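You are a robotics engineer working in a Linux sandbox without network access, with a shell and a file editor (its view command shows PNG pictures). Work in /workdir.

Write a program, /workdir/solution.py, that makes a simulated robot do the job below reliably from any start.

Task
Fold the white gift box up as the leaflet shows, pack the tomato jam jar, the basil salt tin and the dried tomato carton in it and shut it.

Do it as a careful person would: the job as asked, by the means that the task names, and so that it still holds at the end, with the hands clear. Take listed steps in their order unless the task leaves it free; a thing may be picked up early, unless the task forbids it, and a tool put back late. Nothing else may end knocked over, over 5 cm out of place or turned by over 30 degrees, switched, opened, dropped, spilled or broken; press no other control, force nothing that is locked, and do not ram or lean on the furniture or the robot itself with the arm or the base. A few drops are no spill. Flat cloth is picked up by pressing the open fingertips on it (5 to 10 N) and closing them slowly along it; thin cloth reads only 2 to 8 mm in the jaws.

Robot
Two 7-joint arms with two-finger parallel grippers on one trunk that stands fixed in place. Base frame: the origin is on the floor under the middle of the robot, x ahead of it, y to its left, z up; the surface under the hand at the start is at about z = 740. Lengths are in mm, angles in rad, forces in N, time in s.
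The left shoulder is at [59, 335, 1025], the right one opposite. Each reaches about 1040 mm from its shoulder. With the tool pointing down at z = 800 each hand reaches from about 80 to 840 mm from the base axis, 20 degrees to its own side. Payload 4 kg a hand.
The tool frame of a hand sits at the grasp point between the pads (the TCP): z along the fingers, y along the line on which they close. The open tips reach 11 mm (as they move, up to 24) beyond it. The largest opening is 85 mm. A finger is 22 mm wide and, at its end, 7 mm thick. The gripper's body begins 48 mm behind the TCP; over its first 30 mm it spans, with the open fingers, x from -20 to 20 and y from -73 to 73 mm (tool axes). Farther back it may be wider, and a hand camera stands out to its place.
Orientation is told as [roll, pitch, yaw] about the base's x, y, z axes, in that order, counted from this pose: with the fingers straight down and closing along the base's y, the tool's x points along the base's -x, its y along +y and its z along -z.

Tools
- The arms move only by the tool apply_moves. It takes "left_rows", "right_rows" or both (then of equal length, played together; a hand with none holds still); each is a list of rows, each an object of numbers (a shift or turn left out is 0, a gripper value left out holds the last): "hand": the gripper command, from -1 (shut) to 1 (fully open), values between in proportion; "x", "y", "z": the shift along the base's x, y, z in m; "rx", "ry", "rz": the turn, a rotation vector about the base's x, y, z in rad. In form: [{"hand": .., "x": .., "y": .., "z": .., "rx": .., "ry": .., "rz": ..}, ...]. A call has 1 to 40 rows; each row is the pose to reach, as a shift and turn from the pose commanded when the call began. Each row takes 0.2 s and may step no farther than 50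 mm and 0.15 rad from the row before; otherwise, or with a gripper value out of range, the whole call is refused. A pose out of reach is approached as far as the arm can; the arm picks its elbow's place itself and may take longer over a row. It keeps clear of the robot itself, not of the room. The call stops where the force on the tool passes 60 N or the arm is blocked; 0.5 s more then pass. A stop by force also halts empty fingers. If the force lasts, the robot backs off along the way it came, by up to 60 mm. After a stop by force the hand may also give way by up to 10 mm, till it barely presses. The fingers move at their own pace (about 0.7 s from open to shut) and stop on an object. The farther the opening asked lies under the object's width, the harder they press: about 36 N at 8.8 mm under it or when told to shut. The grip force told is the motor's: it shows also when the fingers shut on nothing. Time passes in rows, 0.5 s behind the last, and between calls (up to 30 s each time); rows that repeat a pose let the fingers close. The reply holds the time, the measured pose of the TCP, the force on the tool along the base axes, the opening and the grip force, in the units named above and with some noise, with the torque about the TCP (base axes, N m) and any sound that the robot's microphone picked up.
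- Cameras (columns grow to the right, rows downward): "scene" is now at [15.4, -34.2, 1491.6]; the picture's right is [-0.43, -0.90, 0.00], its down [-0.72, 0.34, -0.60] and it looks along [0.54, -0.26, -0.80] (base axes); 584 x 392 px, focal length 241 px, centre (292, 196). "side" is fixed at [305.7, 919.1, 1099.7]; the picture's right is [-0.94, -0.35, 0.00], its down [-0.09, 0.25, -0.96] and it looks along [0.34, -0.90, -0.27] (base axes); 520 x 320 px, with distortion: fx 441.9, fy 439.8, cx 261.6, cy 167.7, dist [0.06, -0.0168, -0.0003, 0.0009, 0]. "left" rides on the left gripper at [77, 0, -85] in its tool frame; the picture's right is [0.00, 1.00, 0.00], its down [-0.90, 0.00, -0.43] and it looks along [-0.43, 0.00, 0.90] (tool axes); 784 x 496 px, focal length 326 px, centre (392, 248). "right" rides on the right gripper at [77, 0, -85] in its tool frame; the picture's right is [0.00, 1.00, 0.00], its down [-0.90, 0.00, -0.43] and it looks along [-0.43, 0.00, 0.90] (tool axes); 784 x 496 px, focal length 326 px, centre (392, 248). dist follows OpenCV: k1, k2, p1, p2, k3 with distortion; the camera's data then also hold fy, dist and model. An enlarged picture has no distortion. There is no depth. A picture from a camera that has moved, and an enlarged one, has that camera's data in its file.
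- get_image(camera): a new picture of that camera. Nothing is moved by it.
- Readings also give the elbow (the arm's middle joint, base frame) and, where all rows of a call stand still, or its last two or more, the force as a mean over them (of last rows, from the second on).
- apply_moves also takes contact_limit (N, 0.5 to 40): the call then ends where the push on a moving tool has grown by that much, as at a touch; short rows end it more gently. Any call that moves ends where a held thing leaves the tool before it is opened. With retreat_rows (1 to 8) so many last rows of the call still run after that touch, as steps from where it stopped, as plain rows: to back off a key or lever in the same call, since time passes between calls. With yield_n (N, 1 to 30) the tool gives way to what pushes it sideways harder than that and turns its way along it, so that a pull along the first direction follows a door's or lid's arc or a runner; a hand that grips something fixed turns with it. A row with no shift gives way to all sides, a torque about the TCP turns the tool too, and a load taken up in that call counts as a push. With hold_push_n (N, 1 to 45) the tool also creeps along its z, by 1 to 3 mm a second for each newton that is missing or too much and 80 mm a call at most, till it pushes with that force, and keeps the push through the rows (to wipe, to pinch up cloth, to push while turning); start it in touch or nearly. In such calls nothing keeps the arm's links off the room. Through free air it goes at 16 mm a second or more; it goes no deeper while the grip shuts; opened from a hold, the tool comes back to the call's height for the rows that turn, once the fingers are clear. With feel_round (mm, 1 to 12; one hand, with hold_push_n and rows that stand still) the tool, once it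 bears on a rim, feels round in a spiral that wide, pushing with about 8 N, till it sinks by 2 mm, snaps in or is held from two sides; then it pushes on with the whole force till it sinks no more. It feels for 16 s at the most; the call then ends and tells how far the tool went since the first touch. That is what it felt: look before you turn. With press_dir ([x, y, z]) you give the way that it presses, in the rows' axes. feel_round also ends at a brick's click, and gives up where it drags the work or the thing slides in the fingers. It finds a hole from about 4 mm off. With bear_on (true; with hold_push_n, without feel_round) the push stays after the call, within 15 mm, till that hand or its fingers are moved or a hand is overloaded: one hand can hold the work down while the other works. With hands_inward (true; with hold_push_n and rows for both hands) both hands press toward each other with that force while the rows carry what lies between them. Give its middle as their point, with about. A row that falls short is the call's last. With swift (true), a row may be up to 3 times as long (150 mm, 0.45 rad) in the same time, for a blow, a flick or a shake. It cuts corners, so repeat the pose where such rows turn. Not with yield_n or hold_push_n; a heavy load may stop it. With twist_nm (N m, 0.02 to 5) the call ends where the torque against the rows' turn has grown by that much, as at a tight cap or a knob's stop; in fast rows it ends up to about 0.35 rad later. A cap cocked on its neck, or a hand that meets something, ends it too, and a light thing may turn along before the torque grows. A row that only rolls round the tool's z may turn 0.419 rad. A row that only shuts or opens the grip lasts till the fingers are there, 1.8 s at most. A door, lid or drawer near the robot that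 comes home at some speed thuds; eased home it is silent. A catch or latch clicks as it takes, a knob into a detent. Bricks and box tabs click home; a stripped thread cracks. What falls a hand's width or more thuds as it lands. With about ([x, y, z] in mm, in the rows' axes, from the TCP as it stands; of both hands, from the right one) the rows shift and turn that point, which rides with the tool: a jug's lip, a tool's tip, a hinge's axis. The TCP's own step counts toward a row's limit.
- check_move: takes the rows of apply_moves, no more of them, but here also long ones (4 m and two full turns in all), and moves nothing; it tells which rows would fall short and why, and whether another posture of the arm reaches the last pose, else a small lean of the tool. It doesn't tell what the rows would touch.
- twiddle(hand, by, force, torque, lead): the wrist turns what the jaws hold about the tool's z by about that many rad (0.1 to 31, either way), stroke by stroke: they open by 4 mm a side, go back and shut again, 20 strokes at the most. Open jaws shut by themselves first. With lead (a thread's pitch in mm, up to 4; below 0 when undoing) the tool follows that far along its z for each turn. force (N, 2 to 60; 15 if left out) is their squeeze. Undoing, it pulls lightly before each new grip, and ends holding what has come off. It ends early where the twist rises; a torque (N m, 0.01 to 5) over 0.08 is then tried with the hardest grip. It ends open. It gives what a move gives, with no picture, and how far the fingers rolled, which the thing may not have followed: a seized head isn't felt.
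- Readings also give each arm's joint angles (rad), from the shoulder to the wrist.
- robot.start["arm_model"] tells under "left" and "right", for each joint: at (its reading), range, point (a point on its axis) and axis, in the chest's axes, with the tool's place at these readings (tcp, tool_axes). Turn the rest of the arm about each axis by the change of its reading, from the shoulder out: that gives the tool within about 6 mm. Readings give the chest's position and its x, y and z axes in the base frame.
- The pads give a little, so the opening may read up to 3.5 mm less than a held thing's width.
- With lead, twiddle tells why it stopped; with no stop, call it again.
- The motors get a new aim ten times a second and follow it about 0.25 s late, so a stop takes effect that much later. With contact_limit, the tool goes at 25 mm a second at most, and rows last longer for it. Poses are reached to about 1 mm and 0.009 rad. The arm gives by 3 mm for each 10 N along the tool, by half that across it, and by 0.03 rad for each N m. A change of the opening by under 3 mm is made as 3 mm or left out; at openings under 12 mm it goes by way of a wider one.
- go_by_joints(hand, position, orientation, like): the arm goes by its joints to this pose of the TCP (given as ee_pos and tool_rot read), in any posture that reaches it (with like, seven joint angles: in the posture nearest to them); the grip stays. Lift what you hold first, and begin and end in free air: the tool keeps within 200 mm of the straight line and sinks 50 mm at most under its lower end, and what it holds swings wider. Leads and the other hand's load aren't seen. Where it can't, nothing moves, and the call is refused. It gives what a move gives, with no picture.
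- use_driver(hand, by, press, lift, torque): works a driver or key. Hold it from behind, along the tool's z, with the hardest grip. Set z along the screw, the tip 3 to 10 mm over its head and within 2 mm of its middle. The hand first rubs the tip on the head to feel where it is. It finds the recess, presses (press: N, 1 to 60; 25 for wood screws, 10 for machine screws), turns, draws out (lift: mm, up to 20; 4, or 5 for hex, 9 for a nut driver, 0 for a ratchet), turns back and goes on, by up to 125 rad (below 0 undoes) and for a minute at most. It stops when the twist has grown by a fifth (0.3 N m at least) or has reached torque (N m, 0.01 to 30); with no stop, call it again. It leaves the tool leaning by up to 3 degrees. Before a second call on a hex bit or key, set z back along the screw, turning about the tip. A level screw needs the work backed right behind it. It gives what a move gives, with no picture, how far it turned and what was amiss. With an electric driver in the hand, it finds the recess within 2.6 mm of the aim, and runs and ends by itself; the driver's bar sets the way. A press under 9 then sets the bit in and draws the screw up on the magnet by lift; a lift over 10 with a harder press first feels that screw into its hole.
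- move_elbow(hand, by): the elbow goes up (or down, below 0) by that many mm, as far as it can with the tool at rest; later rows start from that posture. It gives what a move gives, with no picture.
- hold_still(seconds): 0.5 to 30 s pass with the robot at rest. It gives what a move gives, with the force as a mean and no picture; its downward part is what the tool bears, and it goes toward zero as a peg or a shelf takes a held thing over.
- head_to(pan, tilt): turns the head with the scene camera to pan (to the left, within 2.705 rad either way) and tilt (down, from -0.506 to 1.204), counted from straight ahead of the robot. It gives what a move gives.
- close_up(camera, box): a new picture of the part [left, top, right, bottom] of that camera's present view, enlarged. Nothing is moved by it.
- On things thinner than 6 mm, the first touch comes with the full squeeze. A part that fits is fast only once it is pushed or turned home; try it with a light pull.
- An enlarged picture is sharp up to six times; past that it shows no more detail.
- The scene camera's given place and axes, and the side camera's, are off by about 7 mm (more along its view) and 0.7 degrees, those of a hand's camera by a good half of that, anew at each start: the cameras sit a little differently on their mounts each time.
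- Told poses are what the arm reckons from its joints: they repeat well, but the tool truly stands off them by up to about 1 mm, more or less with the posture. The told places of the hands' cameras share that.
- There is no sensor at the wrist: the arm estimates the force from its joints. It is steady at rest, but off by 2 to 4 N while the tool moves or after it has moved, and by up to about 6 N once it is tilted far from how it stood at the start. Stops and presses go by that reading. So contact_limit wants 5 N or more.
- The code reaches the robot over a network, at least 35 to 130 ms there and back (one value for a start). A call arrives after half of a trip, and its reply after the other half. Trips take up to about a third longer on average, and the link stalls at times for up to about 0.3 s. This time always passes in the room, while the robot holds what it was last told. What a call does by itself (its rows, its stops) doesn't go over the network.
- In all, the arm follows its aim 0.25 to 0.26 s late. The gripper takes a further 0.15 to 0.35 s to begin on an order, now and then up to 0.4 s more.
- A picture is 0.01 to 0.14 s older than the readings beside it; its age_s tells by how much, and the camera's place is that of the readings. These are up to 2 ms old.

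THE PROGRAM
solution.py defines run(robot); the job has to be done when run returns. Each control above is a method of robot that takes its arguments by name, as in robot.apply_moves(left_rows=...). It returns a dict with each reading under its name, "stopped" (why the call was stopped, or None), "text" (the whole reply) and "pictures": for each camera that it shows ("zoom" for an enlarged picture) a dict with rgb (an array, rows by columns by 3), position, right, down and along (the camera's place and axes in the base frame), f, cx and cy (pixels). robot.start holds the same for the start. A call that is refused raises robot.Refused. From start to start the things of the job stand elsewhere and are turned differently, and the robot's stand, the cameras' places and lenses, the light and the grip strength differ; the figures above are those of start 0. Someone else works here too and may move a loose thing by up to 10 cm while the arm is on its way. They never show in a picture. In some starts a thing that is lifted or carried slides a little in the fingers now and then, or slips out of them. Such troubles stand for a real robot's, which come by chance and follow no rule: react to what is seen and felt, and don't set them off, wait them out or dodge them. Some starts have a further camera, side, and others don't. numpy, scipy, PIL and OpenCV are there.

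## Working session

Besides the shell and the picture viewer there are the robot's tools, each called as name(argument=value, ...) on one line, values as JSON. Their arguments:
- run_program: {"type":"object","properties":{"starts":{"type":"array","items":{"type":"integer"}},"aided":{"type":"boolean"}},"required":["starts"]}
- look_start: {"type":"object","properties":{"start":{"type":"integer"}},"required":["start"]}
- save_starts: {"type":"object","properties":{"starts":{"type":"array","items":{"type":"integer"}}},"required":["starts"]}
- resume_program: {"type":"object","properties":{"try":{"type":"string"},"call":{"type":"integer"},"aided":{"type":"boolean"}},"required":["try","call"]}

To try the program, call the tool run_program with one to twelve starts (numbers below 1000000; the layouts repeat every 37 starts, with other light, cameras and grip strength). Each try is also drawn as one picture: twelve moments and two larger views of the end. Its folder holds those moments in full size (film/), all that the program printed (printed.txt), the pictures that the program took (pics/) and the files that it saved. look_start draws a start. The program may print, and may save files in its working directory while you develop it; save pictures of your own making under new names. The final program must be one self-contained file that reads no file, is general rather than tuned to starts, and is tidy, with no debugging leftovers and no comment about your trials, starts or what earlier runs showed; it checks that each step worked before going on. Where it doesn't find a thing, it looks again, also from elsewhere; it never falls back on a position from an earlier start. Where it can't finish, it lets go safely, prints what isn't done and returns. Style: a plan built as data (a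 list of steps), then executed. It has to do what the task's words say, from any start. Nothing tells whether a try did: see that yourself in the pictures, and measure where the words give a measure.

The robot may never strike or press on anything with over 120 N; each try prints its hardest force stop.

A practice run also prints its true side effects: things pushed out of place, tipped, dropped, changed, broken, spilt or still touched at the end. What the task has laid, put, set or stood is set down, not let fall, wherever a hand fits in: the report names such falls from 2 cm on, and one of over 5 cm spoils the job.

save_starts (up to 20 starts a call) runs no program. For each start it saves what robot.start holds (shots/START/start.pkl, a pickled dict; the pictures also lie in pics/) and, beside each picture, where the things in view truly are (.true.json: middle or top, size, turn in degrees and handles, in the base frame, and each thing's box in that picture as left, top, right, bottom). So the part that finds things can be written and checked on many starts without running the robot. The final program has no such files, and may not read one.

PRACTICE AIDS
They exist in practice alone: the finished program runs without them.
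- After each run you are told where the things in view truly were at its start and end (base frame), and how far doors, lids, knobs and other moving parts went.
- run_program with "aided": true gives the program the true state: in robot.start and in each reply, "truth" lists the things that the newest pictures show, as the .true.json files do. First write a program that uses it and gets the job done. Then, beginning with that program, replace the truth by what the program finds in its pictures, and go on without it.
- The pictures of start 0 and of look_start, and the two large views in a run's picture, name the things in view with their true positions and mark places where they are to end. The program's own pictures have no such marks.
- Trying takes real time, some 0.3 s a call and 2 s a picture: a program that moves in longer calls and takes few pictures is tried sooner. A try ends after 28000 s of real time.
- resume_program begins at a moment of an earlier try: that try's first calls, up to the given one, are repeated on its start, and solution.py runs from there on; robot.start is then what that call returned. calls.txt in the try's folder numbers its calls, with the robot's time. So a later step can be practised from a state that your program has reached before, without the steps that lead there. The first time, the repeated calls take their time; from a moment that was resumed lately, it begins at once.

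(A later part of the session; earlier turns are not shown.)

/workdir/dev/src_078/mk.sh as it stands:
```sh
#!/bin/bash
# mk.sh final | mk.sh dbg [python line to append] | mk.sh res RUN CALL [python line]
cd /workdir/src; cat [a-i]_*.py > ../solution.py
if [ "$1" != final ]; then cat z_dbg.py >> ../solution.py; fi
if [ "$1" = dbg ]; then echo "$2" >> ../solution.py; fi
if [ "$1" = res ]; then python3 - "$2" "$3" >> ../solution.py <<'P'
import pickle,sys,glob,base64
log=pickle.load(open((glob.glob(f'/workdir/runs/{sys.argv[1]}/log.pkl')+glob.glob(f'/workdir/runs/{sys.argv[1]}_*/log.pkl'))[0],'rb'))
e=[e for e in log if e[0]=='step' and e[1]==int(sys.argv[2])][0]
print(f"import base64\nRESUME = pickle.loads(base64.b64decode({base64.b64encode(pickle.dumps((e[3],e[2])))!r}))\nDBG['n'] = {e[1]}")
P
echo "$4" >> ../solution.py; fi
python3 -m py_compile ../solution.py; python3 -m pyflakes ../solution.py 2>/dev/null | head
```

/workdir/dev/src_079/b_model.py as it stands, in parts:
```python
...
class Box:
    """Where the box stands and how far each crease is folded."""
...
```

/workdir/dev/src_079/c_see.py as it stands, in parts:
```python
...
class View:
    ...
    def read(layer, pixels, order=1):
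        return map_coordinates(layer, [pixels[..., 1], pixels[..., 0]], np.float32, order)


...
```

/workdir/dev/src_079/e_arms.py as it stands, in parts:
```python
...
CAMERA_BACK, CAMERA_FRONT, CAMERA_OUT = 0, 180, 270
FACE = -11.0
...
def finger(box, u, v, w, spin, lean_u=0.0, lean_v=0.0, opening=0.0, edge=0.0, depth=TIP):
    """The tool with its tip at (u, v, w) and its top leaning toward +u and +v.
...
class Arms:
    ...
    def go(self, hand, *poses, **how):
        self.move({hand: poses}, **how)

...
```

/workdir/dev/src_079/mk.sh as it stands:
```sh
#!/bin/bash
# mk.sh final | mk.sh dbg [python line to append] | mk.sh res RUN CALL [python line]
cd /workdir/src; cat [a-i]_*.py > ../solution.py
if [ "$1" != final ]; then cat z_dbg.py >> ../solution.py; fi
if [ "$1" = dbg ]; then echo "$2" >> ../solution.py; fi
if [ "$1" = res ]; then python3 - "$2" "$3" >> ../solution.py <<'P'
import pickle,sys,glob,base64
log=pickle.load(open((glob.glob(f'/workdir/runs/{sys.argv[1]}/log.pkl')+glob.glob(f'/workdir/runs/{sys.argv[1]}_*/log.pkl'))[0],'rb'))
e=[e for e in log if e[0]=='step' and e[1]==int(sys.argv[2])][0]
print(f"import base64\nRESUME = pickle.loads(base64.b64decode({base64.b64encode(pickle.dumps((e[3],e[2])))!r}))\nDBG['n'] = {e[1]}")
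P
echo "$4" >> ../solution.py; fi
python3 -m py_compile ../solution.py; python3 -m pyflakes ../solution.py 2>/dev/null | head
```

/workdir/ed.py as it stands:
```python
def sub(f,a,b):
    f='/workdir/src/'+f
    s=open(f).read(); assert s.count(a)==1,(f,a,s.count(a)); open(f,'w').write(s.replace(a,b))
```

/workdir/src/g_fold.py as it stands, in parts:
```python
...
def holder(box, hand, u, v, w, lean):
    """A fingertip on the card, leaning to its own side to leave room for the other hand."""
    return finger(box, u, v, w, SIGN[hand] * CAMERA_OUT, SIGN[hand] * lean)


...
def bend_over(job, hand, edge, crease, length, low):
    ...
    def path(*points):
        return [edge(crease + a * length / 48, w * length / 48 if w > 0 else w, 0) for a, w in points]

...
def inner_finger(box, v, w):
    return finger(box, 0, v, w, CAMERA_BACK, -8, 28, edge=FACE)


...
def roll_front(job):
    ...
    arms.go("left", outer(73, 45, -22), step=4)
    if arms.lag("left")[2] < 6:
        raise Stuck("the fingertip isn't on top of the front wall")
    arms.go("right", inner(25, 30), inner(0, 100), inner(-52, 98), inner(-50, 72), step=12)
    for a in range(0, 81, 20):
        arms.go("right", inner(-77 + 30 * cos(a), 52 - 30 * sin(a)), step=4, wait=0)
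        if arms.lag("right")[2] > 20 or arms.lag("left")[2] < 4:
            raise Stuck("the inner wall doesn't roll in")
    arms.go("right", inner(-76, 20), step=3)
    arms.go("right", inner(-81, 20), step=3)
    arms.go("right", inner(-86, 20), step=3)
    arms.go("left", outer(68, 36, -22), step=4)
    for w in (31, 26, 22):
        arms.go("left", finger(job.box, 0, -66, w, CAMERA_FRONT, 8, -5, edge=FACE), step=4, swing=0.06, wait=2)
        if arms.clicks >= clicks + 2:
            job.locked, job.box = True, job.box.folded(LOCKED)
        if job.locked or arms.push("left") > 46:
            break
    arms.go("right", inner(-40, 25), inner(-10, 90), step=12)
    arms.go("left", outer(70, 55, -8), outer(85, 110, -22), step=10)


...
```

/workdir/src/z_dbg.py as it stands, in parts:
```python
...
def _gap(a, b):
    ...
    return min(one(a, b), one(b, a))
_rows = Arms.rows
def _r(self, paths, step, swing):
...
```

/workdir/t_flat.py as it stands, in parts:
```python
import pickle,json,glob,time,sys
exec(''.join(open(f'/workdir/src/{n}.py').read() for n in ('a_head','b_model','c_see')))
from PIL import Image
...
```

```bash
cd /workdir; awk '/== roll the front/,/== fold in the left back/' runs/082*/moves.txt | cut -c1-230; awk '/== fold up the left side/,/== fold up the right/' runs/082*/moves.txt | cut -c1-200 | tail -9;  awk '/== crease the left wing/,/== crease the right/' runs/082*/moves.txt | cut -c1-200 | tail -9; sed -n 1,60p src/b_model.py
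```

```text
== roll the front wall in
116 t=244.2 roll_front:918 L[0.6,-205.4,11.0] e1.3 f[0,1,0] R[0.4,35.1,19.9] e0.5 f[0,2,0] gap99/99 elb-71 box497,169,96,0
117 t=245.8 press:583 L[0.5,-205.3,12.2] e0.8 f[0,1,0] R[0.7,33.7,8.0] e11.1 f[-5,4,18] gap99/99 elb-61 box497,169,96,0
118 t=247.1 press:589 L[0.5,-205.3,12.4] e0.9 f[0,1,1] R[0.8,33.6,7.9] e17.2 f[-8,7,27] gap99/99 elb-60 box497,169,96,0
119 t=250.9 roll_front:921 L[1.1,-144.7,22.4] e8.5 f[-1,-11,4] R[1.1,33.5,7.9] e17.2 f[-8,7,28] gap99/99 elb-60 box497,169,96,0 FW=10 WT=13 IW=81
120 t=254.5 roll_front:924 L[1.3,-91.4,56.1] e11.8 f[0,-4,17] R[1.4,33.6,7.7] e17.0 f[-8,7,28] gap99/99 elb-60 box497,170,96,0 FW=79 WT=10 IW=75
121 t=255.7 roll_front:925 L[1.4,-87.0,56.4] e16.1 f[1,-3,26] R[1.4,33.6,7.7] e17.0 f[-7,6,27] gap99/99 elb-60 box497,170,96,0 FW=84 IW=69
122 t=260.2 roll_front:928 L[1.4,-87.4,56.2] e16.0 f[1,-2,27] R[0.0,-39.9,68.3] e1.5 f[-1,4,2] gap28/30 elb-112 box497,170,96,0 IW=74
123 t=262.0 roll_front:930 L[1.0,-86.9,56.0] e15.6 f[1,-2,26] R[0.5,-36.8,48.4] e1.7 f[-1,0,4] gap28/31 elb-102 box497,170,96,0 WT=12 IW=94
124 t=263.2 roll_front:930 L[1.2,-85.7,56.0] e15.4 f[1,0,26] R[0.4,-37.2,41.2] e5.0 f[-2,7,8] gap31/32 elb-98 box497,170,96,0 WT=10 IW=103
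125 t=264.4 roll_front:930 L[1.2,-85.6,55.8] e15.2 f[1,0,26] R[0.6,-42.0,30.6] e3.9 f[-1,4,5] gap32/32 elb-94 box497,170,96,3 FW=88 IW=119 LS=86 LFE=89 RS=86 RFE=89
126 t=265.6 roll_front:930 L[1.2,-86.3,55.8] e15.3 f[1,-1,25] R[0.5,-48.6,23.0] e4.2 f[-2,7,6] gap24/29 elb-93 box498,170,96,6 FW=90 WT=13 IW=131
127 t=266.8 roll_front:930 L[1.4,-87.2,55.3] e15.0 f[0,-3,24] R[0.5,-55.6,17.7] e6.2 f[-2,9,5] gap15/22 elb-93 box500,170,96,9 WT=29 IW=129 LS=87 RS=87
128 t=268.0 roll_front:933 L[1.0,-86.3,54.7] e14.2 f[0,-1,24] R[0.4,-61.1,13.5] e5.2 f[-2,7,2] gap11/15 elb-93 box500,170,96,10 WT=44 IW=124
129 t=269.2 roll_front:934 L[1.0,-86.1,54.3] e13.8 f[0,-1,23] R[0.9,-64.4,13.0] e6.8 f[-1,8,2] gap6/12 elb-94 box500,170,96,10 WT=52 IW=123
130 t=270.4 roll_front:935 L[1.1,-85.8,53.9] e13.4 f[0,-1,22] R[1.0,-67.6,12.5] e8.6 f[-1,11,2] gap1/8 elb-96 box501,170,96,10 WT=58 IW=121
131 t=271.8 roll_front:936 L[0.9,-83.6,53.2] e22.0 f[1,-1,36] R[1.0,-67.0,11.3] e9.5 f[-2,12,1] gap-0/6 elb-96 box500,170,96,8 WT=68 IW=112
132 t=274.0 roll_front:938 L[0.9,-85.5,51.6] e23.0 f[2,-3,35] R[0.9,-67.9,12.2] e8.4 f[0,10,0] gap-11/-3 elb-96 box501,170,96,10 WT=82 IW=98 BW=-2 heard: click, click
133 t=277.6 roll_front:943 L[0.4,-82.3,50.8] e21.4 f[2,1,35] R[-0.2,-0.1,84.8] e0.2 f[0,2,0] gap-6/38 elb-116 box501,169,96,7 WT=90 IW=90 LS=89 RS=89
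134 t=280.2 roll_front:944 L[0.4,-94.8,105.1] e0.9 f[-1,0,1] R[0.1,-0.6,84.9] e0.4 f[-2,2,0] gap34/77 elb-115 box499,169,96,0 BW=0
136 t=291.3 views_of_box:671 L[80.1,47.2,150.2] e0.6 f[-2,0,1] R[-79.7,62.8,150.7] e0.8 f[-2,1,2] gap74/99 elb-122 box499,169,96,0
  look 499,170,95.7 FW=90 err 0.4,0.5,-0.3 WT:84!89 ag440/465
== fold in the left back ear
54 t=98.1 lift_edge:836 L[134.5,0.7,31.2] e18.1 f[25,3,15] R[1.1,-5.9,7.0] e28.5 f[-15,9,40] gap46/61 elb-77 box500,168,96,0 LS=39
55 t=98.9 lift_edge:836 L[132.7,0.5,33.7] e18.2 f[25,4,17] R[1.0,-6.0,7.0] e28.5 f[-15,9,40] gap44/60 elb-77 box500,168,96,0 LS=43
56 t=99.7 lift_edge:836 L[130.2,0.4,36.1] e17.9 f[24,5,20] R[1.0,-6.0,7.0] e28.5 f[-15,9,40] gap43/58 elb-77 box500,168,96,0 LS=46
57 t=104.1 bend_over:845 L[67.0,0.2,13.3] e12.4 f[8,6,24] R[2.7,-6.6,6.9] e28.4 f[-12,5,38] gap0/4 elb-77 box501,170,96,0 LS=161 LFE=-77 LBE=-77
58 t=107.9 bend_over:846 L[122.1,0.6,38.1] e1.3 f[-2,0,0] R[3.0,-6.7,6.9] e28.4 f[-12,5,38] gap-1/62 elb-77 box501,170,96,0 LS=83 LFE=-37 LBE=-37
59 t=109.7 fold_up:863 L[122.5,0.0,37.3] e1.7 f[-2,0,-1] R[-0.0,0.2,12.6] e0.7 f[0,1,1] gap63/63 elb-79 box497,168,96,0
60 t=112.9 views_of_box:671 L[80.7,48.2,150.2] e1.0 f[-2,1,1] R[-80.3,61.9,150.6] e0.8 f[-1,0,2] gap60/99 elb-121 box497,168,96,0
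  look 498,168,95.8 LS=84 LFE=-37 LBE=-36 err 0.9,0.1,-0.2 ag490/542
== fold up the right side
202 t=432.6 lift_edge:836 L[121.8,215.4,27.5] e15.2 f[32,1,22] R[-0.5,214.7,6.7] e22.9 f[-20,8,45] gap37/49 elb-69 box566,171,90,20 LW=42
203 t=433.4 lift_edge:836 L[120.1,215.6,29.8] e15.6 f[31,2,26] R[-0.5,214.7,6.7] e22.9 f[-20,8,45] gap36/48 elb-69 box566,171,90,20 LW=46
204 t=434.2 lift_edge:836 L[116.8,215.3,32.6] e15.2 f[28,2,30] R[-0.4,214.6,6.7] e22.9 f[-20,8,45] gap34/45 elb-69 box566,171,90,20 LW=52
205 t=438.2 bend_over:845 L[63.6,216.1,5.9] e12.0 f[8,5,32] R[-0.4,214.6,6.7] e22.9 f[-20,8,45] gap2/4 elb-69 box566,171,90,20 LW=172
206 t=441.2 bend_over:846 L[110.9,215.2,31.9] e0.8 f[-1,0,1] R[-0.3,214.6,6.8] e23.0 f[-20,8,45] gap2/51 elb-69 box566,171,90,20 LW=93
207 t=444.7 fold_up:863 L[111.2,214.8,31.4] e0.3 f[0,0,1] R[-0.7,207.7,56.2] e0.6 f[2,0,2] gap50/51 elb-84 box566,171,90,0
208 t=447.9 views_of_box:671 L[80.0,54.8,150.0] e0.4 f[-1,1,1] R[-80.5,54.2,149.6] e0.8 f[-1,0,2] gap51/99 elb-97 box566,171,90,0
  look 567,171,90.1 LW=95 err 0.6,0.1,0.1 ag376/408
== crease the right wing


# ---------------------------------------------------------------- the box

CARD = 3.0


class Panel:
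    """One convex panel of the blank, as it lies flat, hinged on its parent along its first edge."""

    def __init__(self, parent, outline):
        self.parent = parent
        self.corners = np.array([(u, v, CARD / 2) for u, v in outline], float)
        along = unit(np.roll(self.corners, -1, 0) - self.corners)
        normals = np.cross(along, [0, 0, 1])
        self.normals = normals * np.sign((self.corners[0] - self.corners.mean(0)) @ normals[0])
        self.along = along
        self.axis = np.cross([0, 0, 1], self.normals[0])
        self.creased = np.zeros(len(outline), bool)
        self.creased[0] = parent is not None
        self.planes = np.vstack([self.normals, [0, 0, 1], [0, 0, -1]])
        self.limits = np.r_[(self.normals * self.corners).sum(1), CARD, 0]


def blank():
    def strip(v0, half0, v1, half1):
        return [(-half0, v0), (half0, v0), (half1, v1), (-half1, v1)]

    panels = {
        "base": Panel(None, strip(-81.5, 86.5, 81.5, 86.5)),
        "front wall": Panel("base", strip(-81.5, 87.8, -129.7, 87.8)),
        "wall top": Panel("front wall", strip(-129.7, 83.5, -136.5, 83.5)),
        "inner wall": Panel("wall top", strip(-136.5, 83.5, -181.3, 80.5)),
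        "back wall": Panel("base", strip(81.5, 86.5, 129.4, 86.5)),
        "lid": Panel("back wall", strip(129.4, 82, 282.6, 82)),
        "flap": Panel("lid", strip(282.6, 76.5, 321.6, 65)),
    }
    for hand, s in SIGN.items():
        for name, parent, outline in (
            ("side", "base", [(86.5, -78.2), (86.5, 78.2), (134.6, 78.2), (134.6, -78.2)]),
            ("front ear", f"{hand} side", [(89.5, -78.2), (132, -78.2), (132, -117), (122, -137), (89.5, -137)]),
            ("back ear", f"{hand} side", [(89.5, 78.2), (132, 78.2), (132, 112), (122, 132), (89.5, 132)]),
            ("wing", "lid", [(82, 274.5), (82, 135), (89, 137), (97, 142), (105, 150), (121.5, 178), (121.5, 259)]),
        ):
            panels[f"{hand} {name}"] = Panel(parent, [(s * u, v) for u, v in outline])
    for panel in list(panels.values())[1:]:
        parent = panels[panel.parent]
        parent.creased[np.argmin(parent.normals @ panel.normals[0])] = True
    return panels


PANELS = blank()
CREASES = [name for name in PANELS if name != "base"]


@dataclass
class Box:
    """Where the box stands and how far each crease is folded."""
    x: float
    y: float
```

```bash
cd /workdir; cat > t17.py <<'E'
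import sys,re
src=''.join(open(f'src/{n}.py').read() for n in 'a_head b_model c_see d_goods e_arms f_job g_fold'.split())
exec(src)
d=open('src/z_dbg.py').read()
exec(d[d.index('_BOX ='):d.index('_rows = Arms')])
box=Box(500,170,90)
print('roll: final press')
for lu in (8,12,15,18,22):
    print(lu, [ (ru,rv,round(_gap(finger(box,0.9,-85.5,51.6,CAMERA_FRONT,lu,-5), finger(box,0.9,-67.9,12.2,CAMERA_BACK,-ru,rv)))) for ru in (8,12,16,20) for rv in (28,32)])
print('roll: push')
for lu in (0,5,10,15):
    print(lu, [ (ru,rv,round(_gap(finger(box,0.9,-83.6,53.2,CAMERA_FRONT,lu,-22), finger(box,0.9,-67.,11.3,CAMERA_BACK,-ru,rv)))) for ru in (8,12,16,20) for rv in (28,32)])
print('side')
for lean in (25,28,31):
    print(lean,[(u,l2,round(_gap(finger(box,67,0,13.3,CAMERA_OUT,l2), holder(box,'right',u+2.7,-6.6,6.9,lean)))) for u in (0,-5,-10) for l2 in (0,4,8)])
print('wing')
for lean in (25,28,31):
    print(lean,[(u,l2,round(_gap(finger(box,63.6,216,5.9,CAMERA_OUT,l2), holder(box,'right',u-.4,214.6,6.7,lean)))) for u in (0,-5,-10) for l2 in (0,4,8)])
E
python3 t17.py
```

```text
roll: final press
8 [(8, 28, -1), (8, 32, 0), (12, 28, 2), (12, 32, 8), (16, 28, 2), (16, 32, 10), (20, 28, 3), (20, 32, 10)]
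12 [(8, 28, 3), (8, 32, 6), (12, 28, 3), (12, 32, 11), (16, 28, 4), (16, 32, 10), (20, 28, 3), (20, 32, 11)]
15 [(8, 28, 4), (8, 32, 11), (12, 28, 3), (12, 32, 11), (16, 28, 4), (16, 32, 11), (20, 28, 5), (20, 32, 11)]
18 [(8, 28, 4), (8, 32, 11), (12, 28, 4), (12, 32, 11), (16, 28, 4), (16, 32, 11), (20, 28, 5), (20, 32, 11)]
22 [(8, 28, 4), (8, 32, 11), (12, 28, 4), (12, 32, 11), (16, 28, 5), (16, 32, 11), (20, 28, 7), (20, 32, 11)]
roll: push
0 [(8, 28, 7), (8, 32, 10), (12, 28, 7), (12, 32, 10), (16, 28, 7), (16, 32, 10), (20, 28, 7), (20, 32, 10)]
5 [(8, 28, 8), (8, 32, 11), (12, 28, 8), (12, 32, 11), (16, 28, 8), (16, 32, 11), (20, 28, 8), (20, 32, 11)]
10 [(8, 28, 8), (8, 32, 11), (12, 28, 8), (12, 32, 11), (16, 28, 8), (16, 32, 11), (20, 28, 8), (20, 32, 11)]
15 [(8, 28, 8), (8, 32, 11), (12, 28, 8), (12, 32, 11), (16, 28, 8), (16, 32, 11), (20, 28, 8), (20, 32, 12)]
side
25 [(0, 0, 3), (0, 4, 11), (0, 8, 18), (-5, 0, 8), (-5, 4, 16), (-5, 8, 23), (-10, 0, 13), (-10, 4, 21), (-10, 8, 28)]
28 [(0, 0, 10), (0, 4, 17), (0, 8, 25), (-5, 0, 15), (-5, 4, 22), (-5, 8, 30), (-10, 0, 20), (-10, 4, 27), (-10, 8, 35)]
31 [(0, 0, 16), (0, 4, 23), (0, 8, 31), (-5, 0, 21), (-5, 4, 28), (-5, 8, 36), (-10, 0, 26), (-10, 4, 33), (-10, 8, 41)]
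wing
25 [(0, 0, 3), (0, 4, 11), (0, 8, 19), (-5, 0, 8), (-5, 4, 16), (-5, 8, 24), (-10, 0, 13), (-10, 4, 21), (-10, 8, 29)]
28 [(0, 0, 9), (0, 4, 17), (0, 8, 25), (-5, 0, 14), (-5, 4, 22), (-5, 8, 30), (-10, 0, 19), (-10, 4, 27), (-10, 8, 35)]
31 [(0, 0, 15), (0, 4, 23), (0, 8, 31), (-5, 0, 20), (-5, 4, 28), (-5, 8, 36), (-10, 0, 25), (-10, 4, 33), (-10, 8, 41)]
```

```bash
cd /workdir; PYTHONPATH=/workdir python3 - <<'E'
import os; os.chdir('src')
from ed import sub
sub('g_fold.py', "w * length / 48 if w > 0 else w, 0) for a, w in points]", "w * length / 48 if w > 0 else w, 5) for a, w in points]")
sub('g_fold.py', "return finger(box, 0, v, w, CAMERA_BACK, -8, 28, edge=FACE)", "return finger(box, 0, v, w, CAMERA_BACK, -12, 31, edge=FACE)")
sub('g_fold.py', """    arms.go("right", inner(-76, 20), step=3)
    arms.go("right", inner(-81, 20), step=3)
    arms.go("right", inner(-86, 20), step=3)
""", """    for v in (-76, -81, -86):
        arms.go("right", inner(v, 20.5), step=3)
""")
sub('g_fold.py', "finger(job.box, 0, -66, w, CAMERA_FRONT, 8, -5, edge=FACE)", "finger(job.box, 0, -66, w, CAMERA_FRONT, 13, -5, edge=FACE)")
E
cat >> t17.py <<'E'
print(_gap(finger(box,0.9,-85.5,51.6,CAMERA_FRONT,13,-5), finger(box,0.9,-67.9,12.2,CAMERA_BACK,-12,31)))
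E
python3 t17.py | tail -1; cd src; ./mk.sh dbg 'OVERRIDE=False'
```

```text
9.39699209630098
```

run_program(starts=[6018,27,31,35,1,3], aided=true)

```text
start 6018: the program ran to its end; ended at 767 s after 399 calls; force stops 0; side effects: none; picture: runs/083_start6018/film.png
truly, at the start (base frame, mm): white gift box middle [555.0, 107.0, 741.0], turned 134.0 degrees; tomato jam jar middle [429.0, -239.0, 759.0], turned 97.0 degrees; white gift box inside top [554.0, 106.0, 743.0], turned 134.0 degrees; basil salt tin middle [826.0, -232.0, 753.0], turned -23.0 degrees; dried tomato carton middle [718.0, -126.0, 753.0], turned 85.0 degrees; white gift box right side middle [479.0, 187.0, 741.0], turned to 0.0 degrees (shut 90.0, open 0.0); white gift box front wall middle [632.0, 180.0, 741.0], turned to -0.0 degrees (shut 90.0, open 0.0); white gift box right front ear middle [557.0, 261.0, 741.0], turned to -0.0 degrees (shut 90.0, open 0.0); white gift box right back ear middle [403.0, 114.0, 741.0], turned to 0.0 degrees (shut 90.0, open 0.0); white gift box back wall middle [479.0, 34.0, 741.0], turned to -0.0 degrees (shut 90.0, open 0.0); white gift box wall top middle [652.0, 199.0, 741.0], turned to -0.0 degrees (shut 90.0, open 0.0); white gift box inner wall middle [671.0, 218.0, 741.0], turned to 0.0 degrees (shut 90.0, open 0.0); white gift box left side middle [632.0, 27.0, 741.0], turned to 0.0 degrees (shut 90.0, open 0.0); white gift box left front ear middle [709.0, 102.0, 741.0], turned to -0.0 degrees (shut 90.0, open 0.0); white gift box left back ear middle [556.0, -45.0, 741.0], turned to 0.0 degrees (shut 90.0, open 0.0); white gift box left lid wing middle [474.0, -110.0, 741.0], turned to 0.0 degrees (shut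 90.0, open 0.0)
truly, at the end (base frame, mm): white gift box middle [549.0, 169.0, 741.0], turned 90.0 degrees; tomato jam jar middle [567.0, 205.0, 762.0], turned 172.0 degrees; white gift box inside top [548.0, 169.0, 743.0], turned 90.0 degrees; basil salt tin middle [567.0, 134.0, 756.0], turned 58.0 degrees; dried tomato carton middle [504.0, 172.0, 756.0], turned 89.0 degrees; white gift box right lid wing middle [545.0, 250.0, 771.0], turned to 93.3 degrees (shut 90.0, open 0.0); white gift box left lid wing middle [546.0, 88.0, 771.0], turned to 93.3 degrees (shut 90.0, open 0.0); white gift box right side middle [549.0, 256.0, 766.0], turned to 89.2 degrees (shut 90.0, open 0.0); white gift box left side middle [550.0, 82.0, 766.0], turned to 89.8 degrees (shut 90.0, open 0.0); white gift box lid middle [542.0, 169.0, 789.0], turned to 92.7 degrees (shut 90.0, open 0.0); white gift box right back ear middle [471.0, 228.0, 766.0], turned to 89.6 degrees (shut 90.0, open 0.0); white gift box left back ear middle [471.0, 109.0, 766.0], turned to 89.4 degrees (shut 90.0, open 0.0); white gift box right front ear middle [628.0, 227.0, 766.0], turned to 89.6 degrees (shut 90.0, open 0.0); white gift box left front ear middle [628.0, 112.0, 766.0], turned to 89.6 degrees (shut 90.0, open 0.0); white gift box wall top middle [628.0, 169.0, 790.0], turned to 82.4 degrees (shut 90.0, open 0.0); white gift box lid flap middle [620.0, 169.0, 769.0], turned to 86.9 degrees (shut 90.0, open 0.0)
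truly, parts that move: white gift box right side turns from 90 (shut) to 0 (open) degrees: 0 at the start, 0 to 160.8 on the way, 89.2 at the end; white gift box front wall turns from 90 (shut) to 0 (open) degrees: -0 at the start, -0 to 90.5 on the way, 89.4 at the end; white gift box right front ear turns from 90 (shut) to 0 (open) degrees: -0 at the start, -76.7 to 166.3 on the way, 89.6 at the end; white gift box right back ear turns from 90 (shut) to 0 (open) degrees: 0 at the start, -76.7 to 172 on the way, 89.6 at the end; white gift box back wall turns from 90 (shut) to 0 (open) degrees: -0 at the start, -1.3 to 90.5 on the way, 87.4 at the end; white gift box wall top turns from 90 (shut) to 0 (open) degrees: -0 at the start, -0 to 85.7 on the way, 82.4 at the end; white gift box inner wall turns from 90 (shut) to 0 (open) degrees: 0 at the start, 0 to 120.3 on the way, 96.7 at the end; white gift box left side turns from 90 (shut) to 0 (open) degrees: 0 at the start, 0 to 155.6 on the way, 89.8 at the end
The box is folded, packed and shut.

start 27: the program ran to its end; ended at 745 s after 389 calls; force stops 0; side effects: none; picture: runs/083_start27/film.png
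truly, at the start (base frame, mm): white gift box middle [508.0, -12.0, 741.0], turned 110.0 degrees; tomato jam jar middle [535.0, -196.0, 759.0], turned -5.0 degrees; white gift box inside top [507.0, -13.0, 743.0], turned 110.0 degrees; basil salt tin middle [754.0, -128.0, 753.0], turned -138.0 degrees; dried tomato carton middle [862.0, -209.0, 753.0], turned 145.0 degrees; white gift box right side middle [470.0, 92.0, 741.0], turned to 0.0 degrees (shut 90.0, open 0.0); white gift box right back ear middle [371.0, 55.0, 741.0], turned to 0.0 degrees (shut 90.0, open 0.0); white gift box right front ear middle [571.0, 128.0, 741.0], turned to -0.0 degrees (shut 90.0, open 0.0); white gift box back wall middle [409.0, -49.0, 741.0], turned to -0.0 degrees (shut 90.0, open 0.0); white gift box front wall middle [607.0, 24.0, 741.0], turned to -0.0 degrees (shut 90.0, open 0.0); white gift box left back ear middle [447.0, -152.0, 741.0], turned to 0.0 degrees (shut 90.0, open 0.0); white gift box wall top middle [633.0, 33.0, 741.0], turned to -0.0 degrees (shut 90.0, open 0.0); white gift box right lid wing middle [277.0, 10.0, 741.0], turned to 0.0 degrees (shut 90.0, open 0.0); white gift box left lid wing middle [346.0, -179.0, 741.0], turned to 0.0 degrees (shut 90.0, open 0.0); white gift box inner wall middle [658.0, 43.0, 741.0], turned to 0.0 degrees (shut 90.0, open 0.0); white gift box lid middle [314.0, -83.0, 741.0], turned to 0.0 degrees (shut 90.0, open 0.0)
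truly, at the end (base frame, mm): white gift box middle [549.0, 169.0, 741.0], turned 90.0 degrees; tomato jam jar middle [565.0, 208.0, 762.0], turned 51.0 degrees; white gift box inside top [547.0, 169.0, 743.0], turned 90.0 degrees; basil salt tin middle [564.0, 136.0, 756.0], turned -84.0 degrees; dried tomato carton middle [502.0, 173.0, 756.0], turned -90.0 degrees; white gift box left lid wing middle [544.0, 88.0, 770.0], turned to 93.0 degrees (shut 90.0, open 0.0); white gift box right lid wing middle [544.0, 250.0, 770.0], turned to 93.1 degrees (shut 90.0, open 0.0); white gift box left side middle [549.0, 83.0, 766.0], turned to 89.8 degrees (shut 90.0, open 0.0); white gift box right side middle [549.0, 256.0, 766.0], turned to 89.3 degrees (shut 90.0, open 0.0); white gift box lid middle [542.0, 169.0, 788.0], turned to 93.5 degrees (shut 90.0, open 0.0); white gift box left back ear middle [470.0, 110.0, 766.0], turned to 89.4 degrees (shut 90.0, open 0.0); white gift box right back ear middle [470.0, 229.0, 766.0], turned to 89.6 degrees (shut 90.0, open 0.0); white gift box left front ear middle [627.0, 112.0, 766.0], turned to 89.6 degrees (shut 90.0, open 0.0); white gift box right front ear middle [627.0, 227.0, 766.0], turned to 89.6 degrees (shut 90.0, open 0.0); white gift box wall top middle [627.0, 169.0, 790.0], turned to 82.1 degrees (shut 90.0, open 0.0); white gift box lid flap middle [619.0, 169.0, 767.0], turned to 86.2 degrees (shut 90.0, open 0.0)
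truly, parts that move: white gift box right side turns from 90 (shut) to 0 (open) degrees: 0 at the start, 0 to 161 on the way, 89.3 at the end; white gift box right back ear turns from 90 (shut) to 0 (open) degrees: 0 at the start, -77.7 to 172 on the way, 89.6 at the end; white gift box right front ear turns from 90 (shut) to 0 (open) degrees: -0 at the start, -77.7 to 165.6 on the way, 89.6 at the end; white gift box back wall turns from 90 (shut) to 0 (open) degrees: -0 at the start, -0.6 to 90.5 on the way, 87.5 at the end; white gift box front wall turns from 90 (shut) to 0 (open) degrees: -0 at the start, -0 to 90.5 on the way, 89.5 at the end; white gift box left back ear turns from 90 (shut) to 0 (open) degrees: 0 at the start, -74.7 to 171.3 on the way, 89.4 at the end; white gift box wall top turns from 90 (shut) to 0 (open) degrees: -0 at the start, -0 to 85.2 on the way, 82.1 at the end; white gift box right lid wing turns from 90 (shut) to 0 (open) degrees: 0 at the start, 0 to 172 on the way, 93.1 at the end
  ! 337 pick:1199 stopped in row 4 (right hand): the held thing left the tool; the commanded pose is now the measured one
The box is folded, packed and shut.

start 31: the program ran to its end; ended at 761 s after 396 calls; force stops 0; side effects: none; picture: runs/083_start31/film.png
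truly, at the start (base frame, mm): white gift box middle [624.0, 78.0, 741.0], turned -10.0 degrees; tomato jam jar middle [673.0, -232.0, 759.0], turned -149.0 degrees; white gift box inside top [624.0, 80.0, 743.0], turned -10.0 degrees; basil salt tin middle [625.0, -142.0, 753.0], turned -178.0 degrees; dried tomato carton middle [767.0, -127.0, 753.0], turned 169.0 degrees; white gift box left back ear middle [533.0, 201.0, 741.0], turned to 0.0 degrees (shut 90.0, open 0.0); white gift box left side middle [515.0, 97.0, 741.0], turned to 0.0 degrees (shut 90.0, open 0.0); white gift box left lid wing middle [561.0, 302.0, 741.0], turned to 0.0 degrees (shut 90.0, open 0.0); white gift box back wall middle [642.0, 182.0, 741.0], turned to -0.0 degrees (shut 90.0, open 0.0); white gift box lid middle [659.0, 281.0, 741.0], turned to 0.0 degrees (shut 90.0, open 0.0); white gift box inner wall middle [596.0, -80.0, 741.0], turned to 0.0 degrees (shut 90.0, open 0.0); white gift box left front ear middle [496.0, -9.0, 741.0], turned to -0.0 degrees (shut 90.0, open 0.0); white gift box wall top middle [601.0, -53.0, 741.0], turned to -0.0 degrees (shut 90.0, open 0.0); white gift box front wall middle [605.0, -26.0, 741.0], turned to -0.0 degrees (shut 90.0, open 0.0); white gift box right back ear middle [750.0, 163.0, 741.0], turned to 0.0 degrees (shut 90.0, open 0.0); white gift box lid flap middle [675.0, 376.0, 741.0], turned to 0.0 degrees (shut 90.0, open 0.0)
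truly, at the end (base frame, mm): white gift box middle [548.0, 169.0, 741.0], turned 90.0 degrees; tomato jam jar middle [564.0, 205.0, 762.0], turned -70.0 degrees; white gift box inside top [546.0, 169.0, 743.0], turned 90.0 degrees; basil salt tin middle [563.0, 132.0, 756.0], turned -126.0 degrees; dried tomato carton middle [500.0, 169.0, 756.0], turned -90.0 degrees; white gift box left lid wing middle [544.0, 88.0, 770.0], turned to 93.2 degrees (shut 90.0, open 0.0); white gift box right lid wing middle [544.0, 250.0, 770.0], turned to 92.9 degrees (shut 90.0, open 0.0); white gift box left side middle [548.0, 83.0, 766.0], turned to 89.7 degrees (shut 90.0, open 0.0); white gift box right side middle [548.0, 256.0, 766.0], turned to 89.3 degrees (shut 90.0, open 0.0); white gift box lid middle [541.0, 169.0, 789.0], turned to 93.2 degrees (shut 90.0, open 0.0); white gift box left back ear middle [470.0, 109.0, 766.0], turned to 89.4 degrees (shut 90.0, open 0.0); white gift box right back ear middle [469.0, 229.0, 766.0], turned to 89.4 degrees (shut 90.0, open 0.0); white gift box right front ear middle [626.0, 227.0, 766.0], turned to 89.6 degrees (shut 90.0, open 0.0); white gift box left front ear middle [626.0, 112.0, 766.0], turned to 89.6 degrees (shut 90.0, open 0.0); white gift box wall top middle [626.0, 169.0, 790.0], turned to 82.2 degrees (shut 90.0, open 0.0); white gift box lid flap middle [618.0, 169.0, 768.0], turned to 86.5 degrees (shut 90.0, open 0.0)
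truly, parts that move: white gift box left back ear turns from 90 (shut) to 0 (open) degrees: 0 at the start, -73.7 to 172 on the way, 89.4 at the end; white gift box left side turns from 90 (shut) to 0 (open) degrees: 0 at the start, 0 to 160.2 on the way, 89.7 at the end; white gift box left lid wing turns from 90 (shut) to 0 (open) degrees: 0 at the start, 0 to 172 on the way, 93.2 at the end; white gift box back wall turns from 90 (shut) to 0 (open) degrees: -0 at the start, -0.1 to 90.5 on the way, 87.5 at the end; white gift box lid turns from 90 (shut) to 0 (open) degrees: 0 at the start, -1.1 to 93.2 on the way, 93.2 at the end; white gift box inner wall turns from 90 (shut) to 0 (open) degrees: 0 at the start, 0 to 113 on the way, 96.9 at the end; white gift box left front ear turns from 90 (shut) to 0 (open) degrees: -0 at the start, -73.7 to 167.6 on the way, 89.6 at the end; white gift box wall top turns from 90 (shut) to 0 (open) degrees: -0 at the start, -0 to 85.4 on the way, 82.2 at the end
The box is folded, packed and shut.

start 35: the program ran to its end; ended at 806 s after 441 calls; force stops 0; side effects: none; picture: runs/083_start35/film.png
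truly, at the start (base frame, mm): white gift box middle [516.0, -141.0, 741.0], turned 55.0 degrees; tomato jam jar middle [775.0, -231.0, 759.0], turned 58.0 degrees; white gift box inside top [514.0, -140.0, 743.0], turned 55.0 degrees; basil salt tin middle [827.0, -312.0, 753.0], turned 84.0 degrees; dried tomato carton middle [589.0, -380.0, 753.0], turned -81.0 degrees; white gift box right lid wing middle [401.0, 61.0, 741.0], turned to 0.0 degrees (shut 90.0, open 0.0); white gift box lid middle [346.0, -23.0, 741.0], turned to 0.0 degrees (shut 90.0, open 0.0); white gift box lid flap middle [267.0, 31.0, 741.0], turned to 0.0 degrees (shut 90.0, open 0.0); white gift box right back ear middle [492.0, 10.0, 741.0], turned to 0.0 degrees (shut 90.0, open 0.0); white gift box back wall middle [429.0, -80.0, 741.0], turned to -0.0 degrees (shut 90.0, open 0.0); white gift box left lid wing middle [286.0, -104.0, 741.0], turned to 0.0 degrees (shut 90.0, open 0.0); white gift box left back ear middle [366.0, -172.0, 741.0], turned to 0.0 degrees (shut 90.0, open 0.0); white gift box left front ear middle [541.0, -293.0, 741.0], turned to -0.0 degrees (shut 90.0, open 0.0); white gift box right side middle [579.0, -49.0, 741.0], turned to 0.0 degrees (shut 90.0, open 0.0); white gift box left side middle [453.0, -232.0, 741.0], turned to 0.0 degrees (shut 90.0, open 0.0); white gift box front wall middle [603.0, -201.0, 741.0], turned to -0.0 degrees (shut 90.0, open 0.0)
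truly, at the end (base frame, mm): white gift box middle [549.0, 171.0, 741.0], turned 90.0 degrees; tomato jam jar middle [566.0, 208.0, 762.0], turned -179.0 degrees; white gift box inside top [548.0, 171.0, 743.0], turned 90.0 degrees; basil salt tin middle [565.0, 137.0, 756.0], turned -169.0 degrees; dried tomato carton middle [502.0, 171.0, 756.0], turned 90.0 degrees; white gift box right lid wing middle [545.0, 252.0, 771.0], turned to 93.8 degrees (shut 90.0, open 0.0); white gift box left lid wing middle [545.0, 90.0, 771.0], turned to 93.1 degrees (shut 90.0, open 0.0); white gift box right side middle [549.0, 258.0, 766.0], turned to 89.2 degrees (shut 90.0, open 0.0); white gift box left side middle [549.0, 85.0, 766.0], turned to 89.9 degrees (shut 90.0, open 0.0); white gift box lid middle [542.0, 171.0, 789.0], turned to 92.9 degrees (shut 90.0, open 0.0); white gift box right back ear middle [471.0, 231.0, 766.0], turned to 89.5 degrees (shut 90.0, open 0.0); white gift box left back ear middle [471.0, 112.0, 766.0], turned to 89.5 degrees (shut 90.0, open 0.0); white gift box right front ear middle [628.0, 229.0, 766.0], turned to 89.6 degrees (shut 90.0, open 0.0); white gift box wall top middle [628.0, 171.0, 790.0], turned to 82.5 degrees (shut 90.0, open 0.0); white gift box left front ear middle [628.0, 114.0, 766.0], turned to 89.6 degrees (shut 90.0, open 0.0); white gift box lid flap middle [619.0, 171.0, 769.0], turned to 86.7 degrees (shut 90.0, open 0.0)
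truly, parts that move: white gift box right lid wing turns from 90 (shut) to 0 (open) degrees: 0 at the start, 0 to 172 on the way, 93.8 at the end; white gift box lid turns from 90 (shut) to 0 (open) degrees: 0 at the start, -1.2 to 92.9 on the way, 92.9 at the end; white gift box lid flap turns from 90 (shut) to 0 (open) degrees: 0 at the start, 0 to 107.5 on the way, 86.7 at the end; white gift box right back ear turns from 90 (shut) to 0 (open) degrees: 0 at the start, -76.4 to 172 on the way, 89.5 at the end; white gift box back wall turns from 90 (shut) to 0 (open) degrees: -0 at the start, -0.7 to 90.5 on the way, 87.4 at the end; white gift box left lid wing turns from 90 (shut) to 0 (open) degrees: 0 at the start, 0 to 172 on the way, 93.1 at the end; white gift box left back ear turns from 90 (shut) to 0 (open) degrees: 0 at the start, -62.9 to 172 on the way, 89.5 at the end; white gift box left front ear turns from 90 (shut) to 0 (open) degrees: -0 at the start, -62.9 to 167.4 on the way, 89.6 at the end
pack the tomato jam jar: the tomato jam jar isn't between the fingers
The box is folded, packed and shut.

start 1: the program ran to its end; ended at 789 s after 399 calls; force stops 0; side effects: none; picture: runs/083_start1/film.png
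truly, at the start (base frame, mm): white gift box middle [601.0, 156.0, 741.0], turned 54.0 degrees; tomato jam jar middle [643.0, -249.0, 759.0], turned -57.0 degrees; white gift box inside top [599.0, 157.0, 743.0], turned 54.0 degrees; basil salt tin middle [623.0, -103.0, 753.0], turned -84.0 degrees; dried tomato carton middle [753.0, -199.0, 753.0], turned -139.0 degrees; white gift box back wall middle [516.0, 219.0, 741.0], turned to -0.0 degrees (shut 90.0, open 0.0); white gift box left back ear middle [451.0, 129.0, 741.0], turned to 0.0 degrees (shut 90.0, open 0.0); white gift box left side middle [535.0, 67.0, 741.0], turned to 0.0 degrees (shut 90.0, open 0.0); white gift box lid middle [435.0, 278.0, 741.0], turned to 0.0 degrees (shut 90.0, open 0.0); white gift box left lid wing middle [373.0, 199.0, 741.0], turned to 0.0 degrees (shut 90.0, open 0.0); white gift box right back ear middle [582.0, 307.0, 741.0], turned to 0.0 degrees (shut 90.0, open 0.0); white gift box right side middle [667.0, 245.0, 741.0], turned to 0.0 degrees (shut 90.0, open 0.0); white gift box front wall middle [686.0, 93.0, 741.0], turned to -0.0 degrees (shut 90.0, open 0.0); white gift box left front ear middle [622.0, 3.0, 741.0], turned to -0.0 degrees (shut 90.0, open 0.0); white gift box right lid wing middle [492.0, 361.0, 741.0], turned to 0.0 degrees (shut 90.0, open 0.0); white gift box wall top middle [708.0, 77.0, 741.0], turned to -0.0 degrees (shut 90.0, open 0.0)
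truly, at the end (base frame, mm): white gift box middle [549.0, 169.0, 741.0], turned 90.0 degrees; tomato jam jar middle [565.0, 204.0, 762.0], turned 24.0 degrees; white gift box inside top [547.0, 169.0, 743.0], turned 90.0 degrees; basil salt tin middle [564.0, 133.0, 756.0], turned -36.0 degrees; dried tomato carton middle [501.0, 169.0, 756.0], turned -90.0 degrees; white gift box right lid wing middle [545.0, 250.0, 770.0], turned to 93.2 degrees (shut 90.0, open 0.0); white gift box left lid wing middle [545.0, 89.0, 770.0], turned to 93.6 degrees (shut 90.0, open 0.0); white gift box right side middle [549.0, 256.0, 766.0], turned to 89.3 degrees (shut 90.0, open 0.0); white gift box left side middle [549.0, 83.0, 766.0], turned to 89.7 degrees (shut 90.0, open 0.0); white gift box lid middle [542.0, 169.0, 788.0], turned to 93.0 degrees (shut 90.0, open 0.0); white gift box left back ear middle [471.0, 110.0, 766.0], turned to 90.3 degrees (shut 90.0, open 0.0); white gift box right back ear middle [471.0, 229.0, 766.0], turned to 89.4 degrees (shut 90.0, open 0.0); white gift box right front ear middle [627.0, 227.0, 766.0], turned to 89.6 degrees (shut 90.0, open 0.0); white gift box left front ear middle [627.0, 112.0, 766.0], turned to 89.6 degrees (shut 90.0, open 0.0); white gift box wall top middle [627.0, 169.0, 790.0], turned to 81.9 degrees (shut 90.0, open 0.0); white gift box lid flap middle [619.0, 169.0, 768.0], turned to 86.8 degrees (shut 90.0, open 0.0)
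truly, parts that move: white gift box back wall turns from 90 (shut) to 0 (open) degrees: -0 at the start, -1.3 to 90.5 on the way, 87.8 at the end; white gift box left back ear turns from 90 (shut) to 0 (open) degrees: 0 at the start, -74.2 to 172 on the way, 90.3 at the end; white gift box left side turns from 90 (shut) to 0 (open) degrees: 0 at the start, 0 to 160.3 on the way, 89.7 at the end; white gift box lid turns from 90 (shut) to 0 (open) degrees: 0 at the start, -1.2 to 93 on the way, 93 at the end; white gift box left lid wing turns from 90 (shut) to 0 (open) degrees: 0 at the start, 0 to 172 on the way, 93.6 at the end; white gift box right back ear turns from 90 (shut) to 0 (open) degrees: 0 at the start, -76.8 to 172 on the way, 89.4 at the end; white gift box right side turns from 90 (shut) to 0 (open) degrees: 0 at the start, 0 to 160.9 on the way, 89.3 at the end; white gift box front wall turns from 90 (shut) to 0 (open) degrees: -0 at the start, -0 to 90.5 on the way, 89.5 at the end
The box is folded, packed and shut.

start 3: the program ran to its end; ended at 792 s after 392 calls; force stops 0; side effects: none; picture: runs/083_start3/film.png
truly, at the start (base frame, mm): white gift box middle [562.0, -33.0, 741.0], turned 107.0 degrees; tomato jam jar middle [529.0, -270.0, 759.0], turned -98.0 degrees; white gift box inside top [561.0, -33.0, 743.0], turned 107.0 degrees; basil salt tin middle [759.0, -189.0, 753.0], turned -151.0 degrees; dried tomato carton middle [802.0, -104.0, 753.0], turned 174.0 degrees; white gift box left lid wing middle [392.0, -190.0, 741.0], turned to 0.0 degrees (shut 90.0, open 0.0); white gift box left back ear middle [494.0, -169.0, 741.0], turned to 0.0 degrees (shut 90.0, open 0.0); white gift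 box left side middle [595.0, -138.0, 741.0], turned to 0.0 degrees (shut 90.0, open 0.0); white gift box right back ear middle [429.0, 42.0, 741.0], turned to 0.0 degrees (shut 90.0, open 0.0); white gift box right side middle [530.0, 73.0, 741.0], turned to 0.0 degrees (shut 90.0, open 0.0); white gift box lid middle [365.0, -93.0, 741.0], turned to 0.0 degrees (shut 90.0, open 0.0); white gift box back wall middle [461.0, -64.0, 741.0], turned to -0.0 degrees (shut 90.0, open 0.0); white gift box right lid wing middle [333.0, 2.0, 741.0], turned to 0.0 degrees (shut 90.0, open 0.0); white gift box lid flap middle [274.0, -122.0, 741.0], turned to -0.0 degrees (shut 90.0, open 0.0); white gift box right front ear middle [633.0, 105.0, 741.0], turned to -0.0 degrees (shut 90.0, open 0.0); white gift box left front ear middle [698.0, -106.0, 741.0], turned to -0.0 degrees (shut 90.0, open 0.0)
truly, at the end (base frame, mm): white gift box middle [548.0, 170.0, 741.0], turned 90.0 degrees; tomato jam jar middle [564.0, 209.0, 762.0], turned 5.0 degrees; white gift box inside top [547.0, 170.0, 743.0], turned 90.0 degrees; basil salt tin middle [563.0, 138.0, 756.0], turned -93.0 degrees; dried tomato carton middle [500.0, 174.0, 756.0], turned -91.0 degrees; white gift box left lid wing middle [544.0, 89.0, 770.0], turned to 93.4 degrees (shut 90.0, open 0.0); white gift box right lid wing middle [544.0, 251.0, 770.0], turned to 93.1 degrees (shut 90.0, open 0.0); white gift box left side middle [548.0, 84.0, 766.0], turned to 90.0 degrees (shut 90.0, open 0.0); white gift box right side middle [548.0, 257.0, 766.0], turned to 89.3 degrees (shut 90.0, open 0.0); white gift box lid middle [541.0, 170.0, 788.0], turned to 93.1 degrees (shut 90.0, open 0.0); white gift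 box left back ear middle [470.0, 110.0, 765.0], turned to 90.4 degrees (shut 90.0, open 0.0); white gift box right back ear middle [470.0, 230.0, 766.0], turned to 89.4 degrees (shut 90.0, open 0.0); white gift box right front ear middle [627.0, 228.0, 766.0], turned to 89.6 degrees (shut 90.0, open 0.0); white gift box left front ear middle [627.0, 113.0, 766.0], turned to 89.6 degrees (shut 90.0, open 0.0); white gift box wall top middle [627.0, 170.0, 790.0], turned to 85.3 degrees (shut 90.0, open 0.0); white gift box lid flap middle [619.0, 170.0, 768.0], turned to 86.6 degrees (shut 90.0, open 0.0)
truly, parts that move: white gift box left lid wing turns from 90 (shut) to 0 (open) degrees: 0 at the start, 0 to 172 on the way, 93.4 at the end; white gift box left back ear turns from 90 (shut) to 0 (open) degrees: 0 at the start, -72.4 to 172 on the way, 90.4 at the end; white gift box left side turns from 90 (shut) to 0 (open) degrees: 0 at the start, 0 to 159.9 on the way, 90 at the end; white gift box right back ear turns from 90 (shut) to 0 (open) degrees: 0 at the start, -77.1 to 172 on the way, 89.4 at the end; white gift box right side turns from 90 (shut) to 0 (open) degrees: 0 at the start, 0 to 160.9 on the way, 89.3 at the end; white gift box lid turns from 90 (shut) to 0 (open) degrees: 0 at the start, -1.2 to 93.1 on the way, 93.1 at the end; white gift box back wall turns from 90 (shut) to 0 (open) degrees: -0 at the start, -2.4 to 90.5 on the way, 87.7 at the end; white gift box right lid wing turns from 90 (shut) to 0 (open) degrees: 0 at the start, 0 to 172 on the way, 93.1 at the end
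The box is folded, packed and shut.
```

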